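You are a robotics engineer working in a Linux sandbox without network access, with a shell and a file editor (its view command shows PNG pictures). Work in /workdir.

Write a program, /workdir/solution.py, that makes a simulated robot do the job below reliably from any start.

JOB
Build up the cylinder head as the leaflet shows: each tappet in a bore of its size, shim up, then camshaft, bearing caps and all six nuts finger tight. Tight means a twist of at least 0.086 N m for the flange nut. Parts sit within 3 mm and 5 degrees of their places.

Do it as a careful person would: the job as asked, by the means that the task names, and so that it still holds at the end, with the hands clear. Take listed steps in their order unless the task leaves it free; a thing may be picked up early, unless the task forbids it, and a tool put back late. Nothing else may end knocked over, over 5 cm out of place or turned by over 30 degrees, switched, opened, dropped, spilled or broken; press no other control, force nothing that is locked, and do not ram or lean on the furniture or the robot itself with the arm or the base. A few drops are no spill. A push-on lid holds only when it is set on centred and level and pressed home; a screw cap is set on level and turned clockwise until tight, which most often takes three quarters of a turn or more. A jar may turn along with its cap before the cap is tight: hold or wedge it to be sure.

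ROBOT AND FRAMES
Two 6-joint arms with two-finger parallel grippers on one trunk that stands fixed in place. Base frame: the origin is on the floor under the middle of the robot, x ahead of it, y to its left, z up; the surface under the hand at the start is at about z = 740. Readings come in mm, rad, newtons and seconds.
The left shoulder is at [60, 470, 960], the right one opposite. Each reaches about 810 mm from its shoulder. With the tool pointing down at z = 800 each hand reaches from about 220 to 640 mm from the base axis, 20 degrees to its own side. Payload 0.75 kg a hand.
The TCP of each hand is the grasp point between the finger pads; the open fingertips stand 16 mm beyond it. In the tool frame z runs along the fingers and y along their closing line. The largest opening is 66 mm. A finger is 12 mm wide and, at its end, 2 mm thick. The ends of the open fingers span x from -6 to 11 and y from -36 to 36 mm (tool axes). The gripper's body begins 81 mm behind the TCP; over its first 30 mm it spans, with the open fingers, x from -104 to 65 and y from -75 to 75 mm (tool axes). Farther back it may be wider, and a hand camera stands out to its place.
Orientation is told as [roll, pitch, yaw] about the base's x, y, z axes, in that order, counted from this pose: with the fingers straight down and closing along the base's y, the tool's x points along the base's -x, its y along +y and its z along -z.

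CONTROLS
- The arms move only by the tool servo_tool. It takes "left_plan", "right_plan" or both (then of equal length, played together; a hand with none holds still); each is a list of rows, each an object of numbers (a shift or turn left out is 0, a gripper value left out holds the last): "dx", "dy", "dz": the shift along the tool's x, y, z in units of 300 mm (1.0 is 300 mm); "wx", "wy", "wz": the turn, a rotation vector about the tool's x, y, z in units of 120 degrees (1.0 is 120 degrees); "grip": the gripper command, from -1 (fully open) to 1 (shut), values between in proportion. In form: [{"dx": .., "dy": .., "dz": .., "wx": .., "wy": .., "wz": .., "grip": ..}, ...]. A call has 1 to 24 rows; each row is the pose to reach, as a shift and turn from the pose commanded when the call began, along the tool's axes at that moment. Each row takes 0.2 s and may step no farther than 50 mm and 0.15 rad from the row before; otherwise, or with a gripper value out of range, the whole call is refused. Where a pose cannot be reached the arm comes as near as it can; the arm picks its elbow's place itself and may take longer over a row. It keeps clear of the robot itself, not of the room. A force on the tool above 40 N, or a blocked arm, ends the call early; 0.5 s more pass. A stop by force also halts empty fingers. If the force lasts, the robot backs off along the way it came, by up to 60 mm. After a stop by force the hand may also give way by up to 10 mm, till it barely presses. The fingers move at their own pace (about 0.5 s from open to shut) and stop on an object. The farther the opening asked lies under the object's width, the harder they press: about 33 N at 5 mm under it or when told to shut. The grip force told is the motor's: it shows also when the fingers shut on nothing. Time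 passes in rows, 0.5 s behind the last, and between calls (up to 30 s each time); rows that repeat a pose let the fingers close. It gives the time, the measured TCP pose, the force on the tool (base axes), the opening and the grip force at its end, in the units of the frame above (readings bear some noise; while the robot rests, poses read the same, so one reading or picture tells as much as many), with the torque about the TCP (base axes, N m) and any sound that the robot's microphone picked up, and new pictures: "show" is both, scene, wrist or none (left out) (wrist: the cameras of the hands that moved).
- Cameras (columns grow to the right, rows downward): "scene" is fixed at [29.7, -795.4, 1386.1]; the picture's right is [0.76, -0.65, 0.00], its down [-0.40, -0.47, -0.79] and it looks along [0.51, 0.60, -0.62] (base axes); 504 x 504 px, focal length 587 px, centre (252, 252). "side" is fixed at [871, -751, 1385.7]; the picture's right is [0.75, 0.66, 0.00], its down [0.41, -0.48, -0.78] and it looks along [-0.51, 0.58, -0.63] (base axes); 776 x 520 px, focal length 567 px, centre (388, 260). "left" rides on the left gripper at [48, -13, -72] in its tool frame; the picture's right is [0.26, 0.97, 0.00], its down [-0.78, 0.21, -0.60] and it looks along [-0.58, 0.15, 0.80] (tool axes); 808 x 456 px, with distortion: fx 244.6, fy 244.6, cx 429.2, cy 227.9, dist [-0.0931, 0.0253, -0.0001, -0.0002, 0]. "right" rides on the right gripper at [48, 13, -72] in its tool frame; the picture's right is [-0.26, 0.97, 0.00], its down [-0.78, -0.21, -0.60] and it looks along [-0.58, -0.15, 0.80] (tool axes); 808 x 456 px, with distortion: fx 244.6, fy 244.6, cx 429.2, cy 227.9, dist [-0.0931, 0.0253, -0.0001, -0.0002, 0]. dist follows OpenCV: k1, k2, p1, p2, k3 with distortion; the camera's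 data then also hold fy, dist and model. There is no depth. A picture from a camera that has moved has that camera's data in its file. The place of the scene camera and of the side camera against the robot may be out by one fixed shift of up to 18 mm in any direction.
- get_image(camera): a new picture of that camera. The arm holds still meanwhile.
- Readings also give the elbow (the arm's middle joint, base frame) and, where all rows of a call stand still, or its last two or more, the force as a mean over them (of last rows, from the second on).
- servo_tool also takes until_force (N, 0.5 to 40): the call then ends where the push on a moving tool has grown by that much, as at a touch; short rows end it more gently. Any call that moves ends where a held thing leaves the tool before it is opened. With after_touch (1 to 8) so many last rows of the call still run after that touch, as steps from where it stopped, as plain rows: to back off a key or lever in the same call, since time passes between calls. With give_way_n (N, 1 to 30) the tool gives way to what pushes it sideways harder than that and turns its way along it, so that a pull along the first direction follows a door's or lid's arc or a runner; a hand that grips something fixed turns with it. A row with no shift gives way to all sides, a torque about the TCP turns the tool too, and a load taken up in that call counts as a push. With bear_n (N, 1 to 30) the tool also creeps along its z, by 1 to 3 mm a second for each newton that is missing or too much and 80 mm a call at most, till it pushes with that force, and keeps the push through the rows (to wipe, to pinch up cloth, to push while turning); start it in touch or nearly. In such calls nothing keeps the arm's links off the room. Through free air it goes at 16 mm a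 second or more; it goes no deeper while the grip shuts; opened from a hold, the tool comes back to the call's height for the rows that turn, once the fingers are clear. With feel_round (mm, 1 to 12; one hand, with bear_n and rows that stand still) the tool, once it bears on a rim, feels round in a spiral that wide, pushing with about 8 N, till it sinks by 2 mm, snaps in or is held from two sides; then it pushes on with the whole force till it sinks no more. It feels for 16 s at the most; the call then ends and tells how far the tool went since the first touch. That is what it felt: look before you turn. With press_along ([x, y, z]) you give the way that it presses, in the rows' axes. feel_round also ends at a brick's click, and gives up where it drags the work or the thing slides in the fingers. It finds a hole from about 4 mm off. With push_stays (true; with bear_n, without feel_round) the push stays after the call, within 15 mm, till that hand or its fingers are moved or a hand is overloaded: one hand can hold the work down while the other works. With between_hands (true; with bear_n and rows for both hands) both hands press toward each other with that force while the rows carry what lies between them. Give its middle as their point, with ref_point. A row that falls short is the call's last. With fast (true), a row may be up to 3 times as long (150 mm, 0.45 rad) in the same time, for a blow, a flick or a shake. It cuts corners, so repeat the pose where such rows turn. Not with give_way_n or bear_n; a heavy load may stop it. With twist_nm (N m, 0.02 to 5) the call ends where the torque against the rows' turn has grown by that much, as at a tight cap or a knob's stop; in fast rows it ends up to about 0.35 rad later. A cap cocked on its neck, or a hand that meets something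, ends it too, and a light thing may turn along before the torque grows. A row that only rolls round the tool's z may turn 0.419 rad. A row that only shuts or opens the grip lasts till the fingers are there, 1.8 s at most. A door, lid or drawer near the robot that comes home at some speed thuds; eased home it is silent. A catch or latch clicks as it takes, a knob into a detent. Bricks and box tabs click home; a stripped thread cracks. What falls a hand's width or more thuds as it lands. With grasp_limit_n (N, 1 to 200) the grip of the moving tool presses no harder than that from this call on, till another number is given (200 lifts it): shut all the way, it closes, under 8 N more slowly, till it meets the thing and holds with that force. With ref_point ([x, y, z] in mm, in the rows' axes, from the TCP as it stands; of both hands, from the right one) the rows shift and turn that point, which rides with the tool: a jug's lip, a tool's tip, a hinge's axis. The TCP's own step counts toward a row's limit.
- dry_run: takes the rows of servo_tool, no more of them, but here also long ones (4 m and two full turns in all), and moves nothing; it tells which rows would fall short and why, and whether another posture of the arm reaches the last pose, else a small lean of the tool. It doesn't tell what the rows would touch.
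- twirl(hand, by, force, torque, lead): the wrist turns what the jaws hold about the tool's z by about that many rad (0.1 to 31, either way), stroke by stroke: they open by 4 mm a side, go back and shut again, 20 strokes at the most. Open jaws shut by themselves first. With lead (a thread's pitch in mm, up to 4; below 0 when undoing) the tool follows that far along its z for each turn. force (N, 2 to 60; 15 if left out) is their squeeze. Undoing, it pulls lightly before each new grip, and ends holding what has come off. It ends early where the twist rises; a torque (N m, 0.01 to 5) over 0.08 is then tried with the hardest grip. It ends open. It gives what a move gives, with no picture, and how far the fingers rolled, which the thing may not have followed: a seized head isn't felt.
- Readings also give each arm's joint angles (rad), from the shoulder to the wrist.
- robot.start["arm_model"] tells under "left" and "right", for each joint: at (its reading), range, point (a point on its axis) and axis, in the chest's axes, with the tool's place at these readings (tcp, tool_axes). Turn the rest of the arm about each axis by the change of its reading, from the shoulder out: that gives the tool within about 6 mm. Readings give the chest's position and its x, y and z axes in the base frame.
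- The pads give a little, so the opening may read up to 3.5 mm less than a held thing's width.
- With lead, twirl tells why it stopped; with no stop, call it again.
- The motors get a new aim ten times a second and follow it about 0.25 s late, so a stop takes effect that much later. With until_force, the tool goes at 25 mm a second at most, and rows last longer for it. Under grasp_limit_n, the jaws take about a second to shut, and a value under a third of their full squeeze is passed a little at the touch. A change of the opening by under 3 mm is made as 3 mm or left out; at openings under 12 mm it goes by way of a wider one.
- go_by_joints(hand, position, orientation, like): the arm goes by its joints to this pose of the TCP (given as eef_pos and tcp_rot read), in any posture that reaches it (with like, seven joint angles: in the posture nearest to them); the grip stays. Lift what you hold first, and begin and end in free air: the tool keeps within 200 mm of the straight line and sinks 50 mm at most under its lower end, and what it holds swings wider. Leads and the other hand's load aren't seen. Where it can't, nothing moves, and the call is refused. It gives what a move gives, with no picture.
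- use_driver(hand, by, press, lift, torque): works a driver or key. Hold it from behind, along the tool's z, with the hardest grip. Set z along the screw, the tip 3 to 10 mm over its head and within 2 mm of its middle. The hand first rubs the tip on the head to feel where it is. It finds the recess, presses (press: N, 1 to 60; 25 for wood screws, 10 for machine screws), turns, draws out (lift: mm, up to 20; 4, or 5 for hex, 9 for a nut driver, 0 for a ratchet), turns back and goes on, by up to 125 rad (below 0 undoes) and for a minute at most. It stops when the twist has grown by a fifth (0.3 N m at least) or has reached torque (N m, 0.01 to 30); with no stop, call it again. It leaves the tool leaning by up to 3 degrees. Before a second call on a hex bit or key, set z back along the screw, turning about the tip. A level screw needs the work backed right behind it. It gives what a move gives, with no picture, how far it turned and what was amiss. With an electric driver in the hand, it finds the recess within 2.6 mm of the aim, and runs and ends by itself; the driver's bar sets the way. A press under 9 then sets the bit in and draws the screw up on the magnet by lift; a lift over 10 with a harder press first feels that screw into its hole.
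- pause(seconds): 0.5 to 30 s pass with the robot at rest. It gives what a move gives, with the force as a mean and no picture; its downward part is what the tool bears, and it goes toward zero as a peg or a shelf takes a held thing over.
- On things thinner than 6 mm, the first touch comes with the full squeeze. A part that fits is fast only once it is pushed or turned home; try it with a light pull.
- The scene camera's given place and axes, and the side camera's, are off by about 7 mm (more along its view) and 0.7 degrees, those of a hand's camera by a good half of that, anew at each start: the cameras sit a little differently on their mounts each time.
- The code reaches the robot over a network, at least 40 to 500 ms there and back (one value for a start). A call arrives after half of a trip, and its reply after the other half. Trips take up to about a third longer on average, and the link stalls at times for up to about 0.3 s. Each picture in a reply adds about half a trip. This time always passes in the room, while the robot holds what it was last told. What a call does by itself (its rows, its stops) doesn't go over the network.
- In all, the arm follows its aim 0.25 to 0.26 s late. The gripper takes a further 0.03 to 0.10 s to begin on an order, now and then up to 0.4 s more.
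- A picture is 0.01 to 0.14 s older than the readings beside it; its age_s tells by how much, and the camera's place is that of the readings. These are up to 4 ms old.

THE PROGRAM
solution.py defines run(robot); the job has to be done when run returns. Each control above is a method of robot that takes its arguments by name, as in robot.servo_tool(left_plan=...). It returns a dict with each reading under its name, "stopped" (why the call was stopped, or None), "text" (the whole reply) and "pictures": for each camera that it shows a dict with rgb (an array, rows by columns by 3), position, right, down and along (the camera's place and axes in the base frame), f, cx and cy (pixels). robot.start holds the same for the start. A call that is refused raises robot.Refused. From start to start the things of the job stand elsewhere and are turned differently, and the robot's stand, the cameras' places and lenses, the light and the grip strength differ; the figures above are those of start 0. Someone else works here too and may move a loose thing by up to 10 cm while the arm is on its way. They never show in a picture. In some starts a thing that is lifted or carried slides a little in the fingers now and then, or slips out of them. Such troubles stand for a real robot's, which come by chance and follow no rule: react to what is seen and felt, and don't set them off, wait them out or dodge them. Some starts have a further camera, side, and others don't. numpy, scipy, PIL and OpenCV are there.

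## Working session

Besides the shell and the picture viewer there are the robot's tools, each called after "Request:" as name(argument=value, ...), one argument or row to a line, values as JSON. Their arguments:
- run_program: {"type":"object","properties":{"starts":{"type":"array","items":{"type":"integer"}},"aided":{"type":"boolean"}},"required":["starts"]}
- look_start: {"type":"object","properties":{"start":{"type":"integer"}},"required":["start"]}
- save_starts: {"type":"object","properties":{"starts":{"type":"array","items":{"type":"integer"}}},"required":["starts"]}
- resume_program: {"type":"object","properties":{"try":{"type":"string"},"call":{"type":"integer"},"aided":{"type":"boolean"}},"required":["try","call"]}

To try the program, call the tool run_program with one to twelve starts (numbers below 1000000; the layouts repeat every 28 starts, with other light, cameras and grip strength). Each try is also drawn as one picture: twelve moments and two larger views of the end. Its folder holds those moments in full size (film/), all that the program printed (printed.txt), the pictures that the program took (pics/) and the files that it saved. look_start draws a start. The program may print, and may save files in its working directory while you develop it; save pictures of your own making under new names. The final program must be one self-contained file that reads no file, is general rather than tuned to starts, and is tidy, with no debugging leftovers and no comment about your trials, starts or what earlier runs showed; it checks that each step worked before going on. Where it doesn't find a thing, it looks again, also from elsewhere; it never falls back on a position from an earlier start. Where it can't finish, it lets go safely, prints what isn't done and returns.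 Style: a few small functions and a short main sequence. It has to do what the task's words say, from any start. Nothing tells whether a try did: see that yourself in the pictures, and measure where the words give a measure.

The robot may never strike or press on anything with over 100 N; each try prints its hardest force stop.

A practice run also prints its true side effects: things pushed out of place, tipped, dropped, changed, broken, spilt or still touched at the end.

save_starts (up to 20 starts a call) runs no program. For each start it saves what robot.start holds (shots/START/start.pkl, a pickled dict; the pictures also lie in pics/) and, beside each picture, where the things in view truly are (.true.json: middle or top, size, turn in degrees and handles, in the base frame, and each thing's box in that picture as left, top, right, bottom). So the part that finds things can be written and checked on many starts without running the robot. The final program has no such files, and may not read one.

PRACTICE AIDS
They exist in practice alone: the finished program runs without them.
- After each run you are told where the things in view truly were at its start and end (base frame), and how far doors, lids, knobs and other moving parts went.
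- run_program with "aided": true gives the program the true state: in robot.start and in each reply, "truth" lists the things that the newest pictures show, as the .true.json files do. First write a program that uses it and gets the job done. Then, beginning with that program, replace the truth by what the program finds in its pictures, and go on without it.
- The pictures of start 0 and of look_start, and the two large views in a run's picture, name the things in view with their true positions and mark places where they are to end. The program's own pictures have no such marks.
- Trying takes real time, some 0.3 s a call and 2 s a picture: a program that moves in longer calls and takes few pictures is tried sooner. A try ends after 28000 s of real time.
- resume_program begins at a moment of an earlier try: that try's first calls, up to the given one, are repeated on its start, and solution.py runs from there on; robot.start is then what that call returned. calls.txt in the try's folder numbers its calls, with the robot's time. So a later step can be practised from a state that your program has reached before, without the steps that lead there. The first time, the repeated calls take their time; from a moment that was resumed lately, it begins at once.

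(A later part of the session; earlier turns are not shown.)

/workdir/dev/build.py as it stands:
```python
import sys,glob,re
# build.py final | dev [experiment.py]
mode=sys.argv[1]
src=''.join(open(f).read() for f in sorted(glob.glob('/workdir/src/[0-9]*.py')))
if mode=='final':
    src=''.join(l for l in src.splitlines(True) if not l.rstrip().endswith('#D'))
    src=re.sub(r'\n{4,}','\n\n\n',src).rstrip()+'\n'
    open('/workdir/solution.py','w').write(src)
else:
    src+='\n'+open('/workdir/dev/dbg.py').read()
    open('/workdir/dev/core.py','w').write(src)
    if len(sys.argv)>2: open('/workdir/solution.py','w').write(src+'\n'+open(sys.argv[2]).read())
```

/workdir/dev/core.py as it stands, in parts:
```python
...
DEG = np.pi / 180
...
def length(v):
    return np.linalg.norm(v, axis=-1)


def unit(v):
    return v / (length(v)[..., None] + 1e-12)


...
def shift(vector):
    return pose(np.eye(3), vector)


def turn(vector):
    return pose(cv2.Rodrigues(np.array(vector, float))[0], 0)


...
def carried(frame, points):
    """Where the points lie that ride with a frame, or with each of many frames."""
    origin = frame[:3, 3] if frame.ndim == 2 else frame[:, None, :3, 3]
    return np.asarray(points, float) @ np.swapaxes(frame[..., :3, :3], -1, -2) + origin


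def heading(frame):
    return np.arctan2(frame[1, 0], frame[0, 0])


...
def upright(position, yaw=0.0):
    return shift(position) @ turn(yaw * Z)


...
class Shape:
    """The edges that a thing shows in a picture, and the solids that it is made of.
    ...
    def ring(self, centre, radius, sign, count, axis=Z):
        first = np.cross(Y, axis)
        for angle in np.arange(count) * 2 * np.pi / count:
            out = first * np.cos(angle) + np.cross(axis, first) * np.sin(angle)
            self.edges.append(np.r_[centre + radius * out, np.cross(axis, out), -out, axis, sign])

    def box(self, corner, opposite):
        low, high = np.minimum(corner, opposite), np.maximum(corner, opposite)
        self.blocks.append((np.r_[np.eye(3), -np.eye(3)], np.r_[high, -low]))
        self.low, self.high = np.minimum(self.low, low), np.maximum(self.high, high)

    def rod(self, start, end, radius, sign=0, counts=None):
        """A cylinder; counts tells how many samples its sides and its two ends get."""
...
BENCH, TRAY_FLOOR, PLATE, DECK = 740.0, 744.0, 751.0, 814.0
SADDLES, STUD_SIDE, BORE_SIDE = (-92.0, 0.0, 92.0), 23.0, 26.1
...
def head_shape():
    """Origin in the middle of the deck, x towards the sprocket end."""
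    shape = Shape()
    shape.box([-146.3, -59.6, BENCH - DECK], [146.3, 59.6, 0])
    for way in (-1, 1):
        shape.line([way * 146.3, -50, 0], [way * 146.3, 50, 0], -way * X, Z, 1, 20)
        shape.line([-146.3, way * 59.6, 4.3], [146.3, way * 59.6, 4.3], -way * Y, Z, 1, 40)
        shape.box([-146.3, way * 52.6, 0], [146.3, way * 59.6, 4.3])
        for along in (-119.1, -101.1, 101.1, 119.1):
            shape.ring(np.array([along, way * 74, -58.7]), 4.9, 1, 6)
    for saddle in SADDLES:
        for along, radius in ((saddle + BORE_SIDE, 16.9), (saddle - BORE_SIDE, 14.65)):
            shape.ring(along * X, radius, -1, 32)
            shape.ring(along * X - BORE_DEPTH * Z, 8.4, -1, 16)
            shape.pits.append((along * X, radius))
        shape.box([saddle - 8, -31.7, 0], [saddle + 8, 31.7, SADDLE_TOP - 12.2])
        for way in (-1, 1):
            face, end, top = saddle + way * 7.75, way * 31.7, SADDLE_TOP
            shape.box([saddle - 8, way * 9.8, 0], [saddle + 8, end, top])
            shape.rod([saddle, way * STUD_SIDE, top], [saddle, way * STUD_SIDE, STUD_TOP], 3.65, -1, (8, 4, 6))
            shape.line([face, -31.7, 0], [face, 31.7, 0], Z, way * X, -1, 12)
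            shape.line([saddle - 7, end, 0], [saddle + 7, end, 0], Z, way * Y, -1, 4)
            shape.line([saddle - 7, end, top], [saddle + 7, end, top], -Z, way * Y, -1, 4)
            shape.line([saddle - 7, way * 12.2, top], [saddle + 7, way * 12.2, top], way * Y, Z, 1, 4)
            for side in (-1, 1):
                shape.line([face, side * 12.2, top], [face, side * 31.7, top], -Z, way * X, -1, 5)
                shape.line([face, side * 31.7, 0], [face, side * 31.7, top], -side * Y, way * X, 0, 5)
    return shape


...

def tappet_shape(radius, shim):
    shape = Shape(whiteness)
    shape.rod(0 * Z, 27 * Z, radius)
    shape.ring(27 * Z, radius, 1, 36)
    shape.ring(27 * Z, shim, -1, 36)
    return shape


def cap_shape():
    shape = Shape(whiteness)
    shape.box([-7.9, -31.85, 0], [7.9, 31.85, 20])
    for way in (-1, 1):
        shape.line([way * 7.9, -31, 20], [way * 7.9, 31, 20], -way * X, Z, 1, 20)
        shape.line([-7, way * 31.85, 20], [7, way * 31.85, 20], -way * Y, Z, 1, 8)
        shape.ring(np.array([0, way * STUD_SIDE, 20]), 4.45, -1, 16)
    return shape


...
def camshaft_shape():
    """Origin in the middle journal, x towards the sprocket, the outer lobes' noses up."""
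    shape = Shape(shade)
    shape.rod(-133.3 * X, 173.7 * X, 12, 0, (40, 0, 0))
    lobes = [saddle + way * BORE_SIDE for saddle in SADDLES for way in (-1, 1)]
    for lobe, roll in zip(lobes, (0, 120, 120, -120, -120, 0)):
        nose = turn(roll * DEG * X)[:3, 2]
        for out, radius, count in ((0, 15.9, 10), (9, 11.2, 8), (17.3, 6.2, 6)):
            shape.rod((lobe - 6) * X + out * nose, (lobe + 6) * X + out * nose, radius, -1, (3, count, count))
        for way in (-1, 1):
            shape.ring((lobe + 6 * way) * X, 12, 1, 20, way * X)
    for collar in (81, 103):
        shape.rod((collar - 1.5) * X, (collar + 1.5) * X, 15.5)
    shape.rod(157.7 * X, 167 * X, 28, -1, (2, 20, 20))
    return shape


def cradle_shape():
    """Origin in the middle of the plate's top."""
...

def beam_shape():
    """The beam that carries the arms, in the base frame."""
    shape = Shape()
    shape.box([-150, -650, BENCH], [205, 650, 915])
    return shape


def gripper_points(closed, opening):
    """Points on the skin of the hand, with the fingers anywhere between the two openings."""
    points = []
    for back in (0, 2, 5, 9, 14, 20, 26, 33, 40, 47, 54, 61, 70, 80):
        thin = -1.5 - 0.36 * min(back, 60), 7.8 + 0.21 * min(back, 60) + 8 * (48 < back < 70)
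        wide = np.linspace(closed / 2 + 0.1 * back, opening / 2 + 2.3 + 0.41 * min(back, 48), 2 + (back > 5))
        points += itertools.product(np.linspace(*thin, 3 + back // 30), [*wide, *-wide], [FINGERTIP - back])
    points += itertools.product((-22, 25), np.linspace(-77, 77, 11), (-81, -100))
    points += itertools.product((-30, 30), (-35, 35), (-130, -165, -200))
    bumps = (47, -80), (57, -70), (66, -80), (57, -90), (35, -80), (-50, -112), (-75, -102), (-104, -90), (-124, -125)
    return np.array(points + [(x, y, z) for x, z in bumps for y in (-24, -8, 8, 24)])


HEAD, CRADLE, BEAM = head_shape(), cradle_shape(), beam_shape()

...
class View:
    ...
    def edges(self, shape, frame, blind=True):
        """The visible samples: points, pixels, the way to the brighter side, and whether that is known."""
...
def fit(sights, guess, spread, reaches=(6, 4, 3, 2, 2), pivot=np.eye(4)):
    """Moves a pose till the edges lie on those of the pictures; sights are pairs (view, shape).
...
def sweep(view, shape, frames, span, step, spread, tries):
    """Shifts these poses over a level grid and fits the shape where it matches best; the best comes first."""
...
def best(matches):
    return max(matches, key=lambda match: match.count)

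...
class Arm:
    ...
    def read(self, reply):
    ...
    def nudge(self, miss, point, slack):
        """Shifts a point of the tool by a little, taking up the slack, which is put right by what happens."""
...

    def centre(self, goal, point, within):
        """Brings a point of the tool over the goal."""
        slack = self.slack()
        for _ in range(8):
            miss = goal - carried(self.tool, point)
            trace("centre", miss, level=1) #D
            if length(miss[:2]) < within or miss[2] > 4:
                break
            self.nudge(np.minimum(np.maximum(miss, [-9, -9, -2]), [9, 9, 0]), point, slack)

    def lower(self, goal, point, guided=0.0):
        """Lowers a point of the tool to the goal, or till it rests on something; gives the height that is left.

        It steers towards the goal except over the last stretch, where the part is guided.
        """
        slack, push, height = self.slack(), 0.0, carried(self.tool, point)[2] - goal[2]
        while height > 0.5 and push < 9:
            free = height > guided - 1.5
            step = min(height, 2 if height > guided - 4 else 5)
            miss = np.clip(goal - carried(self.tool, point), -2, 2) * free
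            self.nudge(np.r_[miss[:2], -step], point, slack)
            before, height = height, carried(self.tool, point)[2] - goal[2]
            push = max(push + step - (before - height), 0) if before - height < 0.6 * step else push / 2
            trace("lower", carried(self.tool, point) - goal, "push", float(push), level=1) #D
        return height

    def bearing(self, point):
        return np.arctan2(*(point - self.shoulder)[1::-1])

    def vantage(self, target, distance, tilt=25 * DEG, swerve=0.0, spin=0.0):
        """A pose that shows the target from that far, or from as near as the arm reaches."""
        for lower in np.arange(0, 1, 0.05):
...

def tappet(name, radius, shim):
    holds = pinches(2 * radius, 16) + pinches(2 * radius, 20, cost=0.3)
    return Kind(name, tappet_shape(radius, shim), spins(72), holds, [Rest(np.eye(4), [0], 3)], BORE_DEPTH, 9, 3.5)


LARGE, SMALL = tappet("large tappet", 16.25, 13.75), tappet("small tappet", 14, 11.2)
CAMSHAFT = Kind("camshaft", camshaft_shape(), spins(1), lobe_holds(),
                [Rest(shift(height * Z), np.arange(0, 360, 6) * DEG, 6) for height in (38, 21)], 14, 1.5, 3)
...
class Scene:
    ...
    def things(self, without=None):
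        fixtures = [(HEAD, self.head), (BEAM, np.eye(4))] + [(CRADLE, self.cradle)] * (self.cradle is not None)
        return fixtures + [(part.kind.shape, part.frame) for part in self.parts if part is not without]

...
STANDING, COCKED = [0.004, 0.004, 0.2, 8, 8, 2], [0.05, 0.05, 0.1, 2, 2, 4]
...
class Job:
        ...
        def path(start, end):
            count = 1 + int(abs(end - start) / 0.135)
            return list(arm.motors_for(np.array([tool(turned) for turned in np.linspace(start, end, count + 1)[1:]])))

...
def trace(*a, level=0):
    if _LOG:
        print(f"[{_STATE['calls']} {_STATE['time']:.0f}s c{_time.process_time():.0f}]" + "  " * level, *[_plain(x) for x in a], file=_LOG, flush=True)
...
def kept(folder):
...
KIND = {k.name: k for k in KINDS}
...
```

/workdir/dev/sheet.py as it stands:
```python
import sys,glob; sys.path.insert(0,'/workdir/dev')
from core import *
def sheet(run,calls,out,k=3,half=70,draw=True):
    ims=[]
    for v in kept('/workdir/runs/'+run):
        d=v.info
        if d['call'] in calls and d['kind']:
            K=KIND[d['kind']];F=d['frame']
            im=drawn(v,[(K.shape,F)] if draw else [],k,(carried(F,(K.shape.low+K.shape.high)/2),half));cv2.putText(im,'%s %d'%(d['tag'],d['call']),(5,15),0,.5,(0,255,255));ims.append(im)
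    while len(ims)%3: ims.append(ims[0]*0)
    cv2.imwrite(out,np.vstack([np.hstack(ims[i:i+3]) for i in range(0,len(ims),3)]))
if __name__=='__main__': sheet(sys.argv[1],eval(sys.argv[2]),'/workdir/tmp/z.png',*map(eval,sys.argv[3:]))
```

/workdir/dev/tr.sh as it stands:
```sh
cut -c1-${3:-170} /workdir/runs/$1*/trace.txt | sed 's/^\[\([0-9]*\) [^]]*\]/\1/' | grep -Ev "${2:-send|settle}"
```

View /workdir/tmp/z.png

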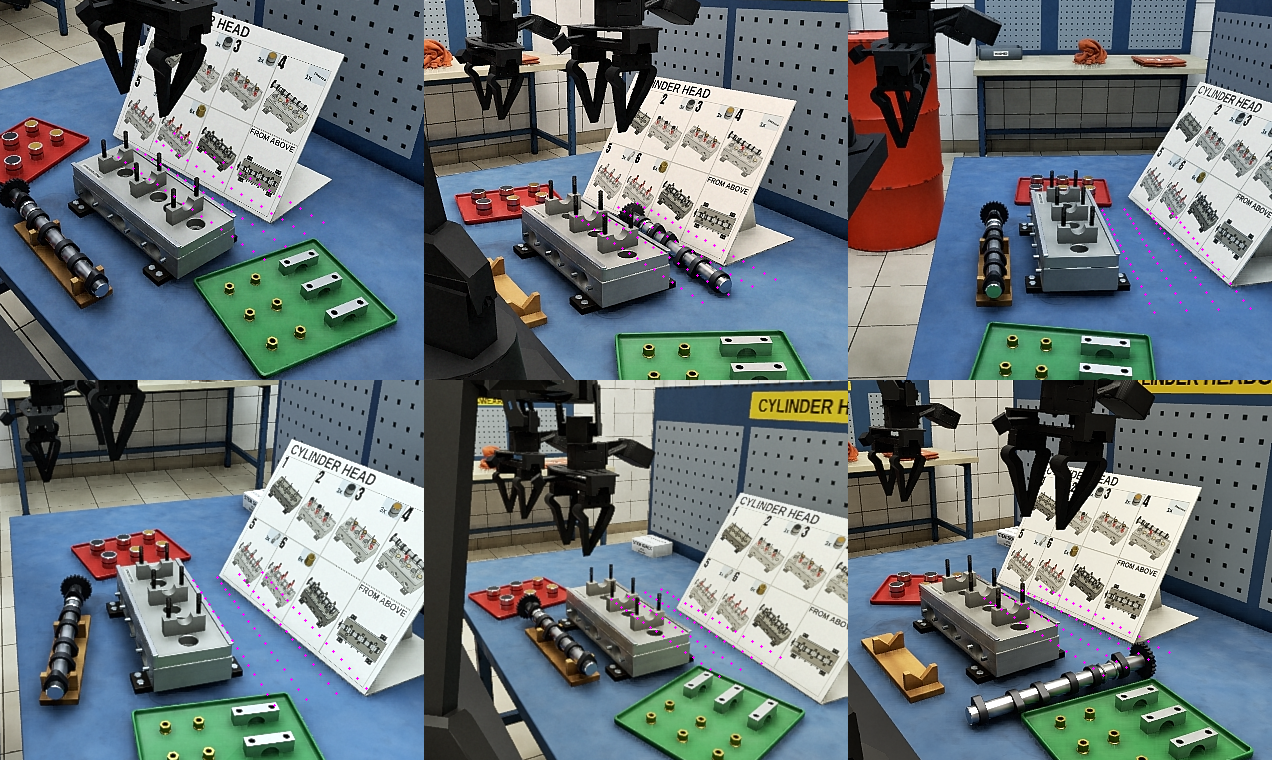

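```bash
cd /workdir; cat > dev/ed.py <<'E'
def sub(f,a,b):
    import glob
    f=glob.glob('/workdir/src/%s_*.py'%f)[0] if isinstance(f,int) else f
    s=open(f).read(); assert s.count(a)==1,(f,s.count(a),a); open(f,'w').write(s.replace(a,b))
def cut(f,start,end,b):
    import glob
    f=glob.glob('/workdir/src/%s_*.py'%f)[0] if isinstance(f,int) else f
    s=open(f).read(); assert s.count(start)==1,(f,s.count(start),start); i=s.index(start); j=s.index(end,i+1) if end else len(s); open(f,'w').write(s[:i]+b+s[j:])
E
cd dev; python3 - <<'E'
from ed import *
cut(2,'def tappet_shape','def cap_shape','''def tappet_shape(radius):
    shape = Shape(whiteness)
    shape.rod(0 * Z, 27 * Z, radius)
    shape.ring(27 * Z, radius - 0.4, 1, 30)
    shape.ring(27 * Z, radius - 2.62, -1, 42)
    shape.groove(12, 15, radius, 30)
    return shape


''')
sub(2,'''    def box(self, corner, opposite):''','''    def groove(self, low, high, radius, count):
        for angle in np.arange(count) * 2 * np.pi / count:
            out, along = turn(angle * Z)[:3, :2].T
            for height, inward in ((low, Z), (high, -Z)):
                self.edges.append(np.r_[radius * out + height * Z, along, inward, unit(out - 0.3 * Z), -1])

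    def box(self, corner, opposite):''')
sub(2,'(saddle + BORE_SIDE, 16.9), (saddle - BORE_SIDE, 14.65)','(saddle + BORE_SIDE, 17.0), (saddle - BORE_SIDE, 14.55)')
sub(2,'''def gripper_points(''','''def slab_shape(corner, opposite):
    shape = Shape()
    shape.box(corner, opposite)
    return shape


def gripper_points(''')
cut(2,'def beam_shape','def slab_shape','')
sub(2,'HEAD, CRADLE, BEAM = head_shape(), cradle_shape(), beam_shape()','''HEAD, CRADLE = head_shape(), cradle_shape()
BEAM, LEAFLET = slab_shape([-150, -650, BENCH], [205, 650, 915]), slab_shape([-220, -60, 0], [260, 0, 310])''')
sub(2,'''    shape.rod(157.7 * X, 167 * X, 28, -1, (2, 20, 20))
    return shape
''','''    return with_sprocket(shape)


def with_sprocket(shape):
    shape.rod(157.7 * X, 167 * X, 28, -1, (2, 20, 20))
    return shape
''')
sub(2,'HEAD, CRADLE = head_shape(), cradle_shape()','HEAD, CRADLE, SPROCKET = head_shape(), cradle_shape(), with_sprocket(Shape(shade))')
sub(5,'def tappet(name, radius, shim):','def tappet(name, radius):')
sub(5,'tappet_shape(radius, shim)','tappet_shape(radius)')
sub(5,'tappet("large tappet", 16.25, 13.75), tappet("small tappet", 14, 11.2)','tappet("large tappet", 16.5), tappet("small tappet", 14)')
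sub(6,'''        fixtures = [(HEAD, self.head), (BEAM, np.eye(4))] + [(CRADLE, self.cradle)] * (self.cradle is not None)
''','''        leaflet = self.head @ shift([0, -200, BENCH - DECK]) @ turn(32 * DEG * X)
        fixtures = [(HEAD, self.head), (BEAM, np.eye(4)), (LEAFLET, leaflet)]
        fixtures += [(CRADLE, self.cradle)] * (self.cradle is not None)
''')
cut(4,'    def centre(','    def bearing','''    def centre(self, goal, point, within):
        """Brings a point of the tool over the goal."""
        slack = self.slack()
        for _ in range(5):
            miss = goal - carried(self.tool, point)
            trace("centre", miss, level=1) #D
            if length(miss[:2]) < within or miss[2] > 1.5:
                break
            self.nudge(np.clip(miss, [-9, -9, -2], [9, 9, 0]), point, slack)

    def lower(self, goal, point, guided=0.0):
        """Lowers a point of the tool to the goal, or till it rests on something.

        Over the last stretch the part is guided: there it doesn't steer, and on the guide's rim it feels round.
        """
        slack, push, aside, feels = self.slack(), 0.0, 0, 0
        height = carried(self.tool, point)[2] - goal[2]
        while height > 0.5:
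            step, steering = min(height, 2 if height > guided - 4 else 5), height > guided - 2
            if guided and steering and push > 4 and feels < 20:
                feels += 1
                step, aside = 0.4, 0.45 * np.sqrt(feels) * turn(2.4 * feels * Z)[:3, 0]
            elif push > 9:
                break
            miss = np.clip(goal + aside - carried(self.tool, point), -2, 2) * steering
            self.nudge(np.r_[miss[:2], -step], point, slack)
            before, height = height, carried(self.tool, point)[2] - goal[2]
            push = max(push + step - (before - height), 0) if before - height < 1.2 else push / 2
            trace("lower", carried(self.tool, point) - goal, "push", float(push), feels, level=1) #D

''')
E
python3 build.py dev; cat > /workdir/tmp/a.py <<'E'
import sys,glob; sys.path.insert(0,'/workdir/dev')
from core import *
R={}
for run in ('022_start7','022_start0','022_start16','022_start24'):
  n=0
  for v in kept('/workdir/runs/'+run):
    d=v.info
    if d['tag']=='survey' and n<16:
        n+=1;c=d['more']['centre']
        v.blinds=v.blinds[:2]
        frames = [upright([*c[:2], PLATE], heading(d['head']) + yaw * DEG) for yaw in range(-24, 25, 4)]
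        m=sweep(v, CRADLE, frames, 150, 4, STANDING, 3)[0]
        if m.count>15: print(run,'cradle',c[:2].round(),m.count,round(m.share,2),m.frame[:3,3])
        if c[0]<420 and abs(c[1]-d['head'][1,3])<250:
          for m in sweep(v,CAMSHAFT.shape,[upright([*c[:2],BENCH+2],y)@CAMSHAFT.rests[0].frame for y in CAMSHAFT.rests[0].yaws],150,6,STANDING,3):
            m=best(fit([(v,CAMSHAFT.shape)], m.frame @ turn(roll * DEG * X), [0.3, 0.03, 0.05, 8, 8, 3]) for roll in range(0, 360, 40))
            s=fit([(v,SPROCKET)],m.frame,[.001,.001,.001,1,1,1],(3,2))
            if m.count>80: print(run,'cam',m.count,round(m.share,2),m.frame[:3,3],'sprocket',s.count,round(s.share,2))
    elif d['kind'] and d['call']<700:
        K=KIND[d['kind']];v.blinds=[b for b in v.blinds if b[0] is not K.shape]
        m=fit([(v,K.shape)],d['frame'],COCKED,(5,3,2,2));R.setdefault((d['tag'],d['kind'],d['frame'][2,3]>790),[]).append(m.share)
for k in R: print(k,np.sort(R[k])[:8].round(2),np.median(R[k]).round(2))
E
python3 /workdir/tmp/a.py
```

```text
022_start7 cradle [502. 368.] 32 0.52 [481.2  327.05 751.14]
022_start7 cradle [392. 368.] 16 0.24 [474.91 325.56 751.03]
022_start7 cradle [502. 478.] 27 0.77 [481.81 326.88 750.98]
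022_start7 cradle [392. 258.] 33 0.46 [366.64 120.07 752.39]
022_start7 cam 148 0.43 [366.65 134.72 780.15] sprocket 2 0.06
022_start7 cradle [392. 478.] 16 0.24 [486.81 327.72 751.03]
022_start7 cradle [282. 368.] 29 0.85 [219.8  265.88 751.  ]
022_start7 cradle [337.  38.] 40 0.68 [365.67  34.79 753.82]
022_start7 cam 194 0.67 [367.    42.06 779.27] sprocket 1 0.05
022_start7 cam 145 0.53 [368.3  -10.01 778.99] sprocket 5 0.31
022_start7 cam 158 0.64 [369.33 -49.97 778.71] sprocket 0 0.0
022_start7 cradle [ 501. -182.] 24 0.86 [368.94 -32.79 750.91]
022_start0 cradle [ 330. -158.] 57 0.89 [ 327.32 -140.59  748.86]
022_start0 cam 155 0.7 [ 327.38 -140.49  778.44] sprocket 0 0.0
022_start0 cradle [352. -35.] 23 0.7 [ 326.78 -140.05  749.48]
022_start0 cradle [462.  75.] 22 0.52 [332.04 -74.61 751.  ]
022_start0 cradle [ 352. -145.] 50 0.86 [ 327.35 -140.55  749.65]
022_start0 cam 182 0.69 [ 327.44 -139.64  778.52] sprocket 20 0.45
022_start0 cam 116 0.43 [329.26 -99.62 779.43] sprocket 0 0.0
022_start0 cam 148 0.46 [331.79 -47.71 777.88] sprocket 0 0.0
022_start0 cradle [352.  75.] 16 0.27 [333.27 -22.58 750.55]
022_start16 cradle [ 386. -113.] 48 0.66 [ 393.44 -136.26  749.35]
022_start16 cam 195 0.73 [ 393.69 -136.36  779.97] sprocket 10 0.67
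022_start16 cam 144 0.57 [386.81 -44.46 779.71] sprocket 4 0.12
022_start16 cam 140 0.5 [390.29 -96.68 780.4 ] sprocket 0 0.0
022_start16 cradle [520.  12.] 40 0.69 [ 395.65 -134.93  752.42]
022_start16 cradle [410.  12.] 31 0.74 [ 395.7  -135.92  750.06]
022_start16 cradle [410. -98.] 42 0.76 [ 393.23 -135.9   749.03]
022_start16 cam 177 0.67 [ 393.44 -136.36  779.84] sprocket 18 0.41
022_start16 cam 153 0.49 [386.76 -44.57 779.91] sprocket 1 0.06
022_start16 cam 108 0.43 [390.6  -96.55 780.25] sprocket 0 0.0
022_start16 cradle [300.  12.] 36 0.51 [ 395.   -135.69  750.45]
022_start16 cam 234 0.73 [ 397.   -137.59  777.57] sprocket 23 0.52
022_start16 cam 148 0.46 [385.05 -38.8  785.96] sprocket 12 0.27
022_start16 cam 98 0.28 [379.01  -0.96 779.71] sprocket 13 0.38
022_start24 cradle [ 288. -159.] 49 0.86 [ 283.19 -174.37  750.45]
022_start24 cam 151 0.69 [ 283.58 -173.09  778.76] sprocket 9 0.39
022_start24 cam 145 0.53 [304.4  -83.07 777.98] sprocket 0 0.0
022_start24 cradle [ 342. -279.] 45 0.76 [ 283.31 -173.79  751.64]
022_start24 cam 162 0.62 [ 283.4  -172.06  779.44] sprocket 15 0.5
022_start24 cam 115 0.49 [ 292.19 -134.64  781.03] sprocket 0 0.0
022_start24 cradle [ 562. -279.] 18 0.25 [ 696.66 -297.36  751.01]
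022_start24 cradle [ 342. -389.] 24 0.77 [ 269.46 -241.79  751.43]
022_start24 cradle [ 342. -169.] 37 0.82 [ 282.69 -174.1   750.17]
022_start24 cam 131 0.72 [ 282.99 -173.01  778.14] sprocket 10 0.48
022_start24 cam 81 0.4 [313.3  -35.81 774.65] sprocket 1 0.06
022_start24 cam 126 0.67 [303.02 -83.39 778.27] sprocket 0 0.0
022_start24 cradle [ 562. -389.] 32 0.62 [ 690.53 -264.62  750.89]
022_start24 cradle [ 562. -169.] 30 0.41 [ 676.91 -191.32  751.02]
022_start24 cradle [ 232. -279.] 29 0.53 [ 282.21 -173.38  750.72]
022_start24 cam 172 0.84 [ 282.51 -173.36  779.86] sprocket 0 0.0
022_start24 cam 145 0.57 [ 261.77 -263.74  782.28] sprocket 0 0.0
('locate', 'large tappet', np.False_) [0.73 0.75 0.75 0.76 0.81 0.85 0.85 0.85] 0.94
('hand', 'large tappet', np.False_) [0.67 0.74 0.9  0.9  0.91 0.91 0.97 0.98] 0.94
('hand', 'large tappet', np.True_) [0.62 0.64 0.74 0.74 0.74 0.78 0.79 0.79] 0.88
('inspect', 'large tappet', np.True_) [0.83 0.85 0.85 0.94 0.95 0.96 0.96 0.97] 0.96
('locate', 'small tappet', np.False_) [0.74 0.76 0.76 0.77 0.77 0.78 0.79 0.8 ] 0.9
('hand', 'small tappet', np.False_) [0.75 0.84 0.88 0.9  0.9  0.9  0.9  0.91] 0.91
('hand', 'small tappet', np.True_) [0.31 0.33 0.33 0.34 0.4  0.41 0.41 0.43] 0.9
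('locate', 'small tappet', np.True_) [0.46 0.79 0.81 0.81 0.81 0.81 0.82 0.82] 0.94
('inspect', 'small tappet', np.True_) [0.56 0.97 1.  ] 0.97
('locate', 'large tappet', np.True_) [0.75 0.75 0.78 0.81 0.82 0.85] 0.79
```

```bash
cd /workdir/dev; sh tr.sh 022_start24 "send|centre|lower " 150 | awk '$1>=240 && $1<=364' | grep -E "in hand|lowered|shut" | cut -c1-80 | head -16; python3 sheet.py 022_start24 "(243,248,251,268,282,296,316,359,364)"
```

```text
241 shut 26.6 28
243 in hand (25, 0.35) [0.2 -1.4 0 2.6 0.4 -1.8] w 26.6
247 in hand (29, 0.41) [0.4 0.3 0.1 0.4 0.1 -0.8] w 26.6
249 in hand (26, 0.38) [0.5 0.4 0.1 0.1 0 -0.1] w 26.6
266 lowered 3.73 [1 1.4 0.9 1.7 1.2 3.7]
268 in hand (25, 0.36) [0.3 -0.7 0 1.5 0.2 -0.4] w 26.3
271 in hand (26, 0.38) [0.3 -1.1 0 -0.6 0 0.6] w 26.3
280 lowered 4.96 [0.5 -0.7 -0.4 0.3 0.8 5]
282 in hand (24, 0.35) [0.1 -1.2 0 -0.9 -0.1 0] w 26.3
284 in hand (23, 0.33) [0.1 -0.3 0 0 0 -0.2] w 26.3
294 lowered 3.9 [0.3 0.2 0.1 -1.3 1.2 3.9]
296 in hand (24, 0.35) [0 -0.1 -0 -0.3 -0 -1.7] w 26.3
299 in hand (24, 0.35) [0.3 -0.7 0 1 0.2 -3.6] w 26.3
314 lowered 5.15 [1.6 -0.8 -1.1 1.3 0.4 5.2]
316 in hand (22, 0.32) [-0.3 1 0 -2.4 0.3 0.2] w 26.3
326 in hand (24, 0.35) [-0 -0.1 -0 -0.3 -0 0.5] w 26.3
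```

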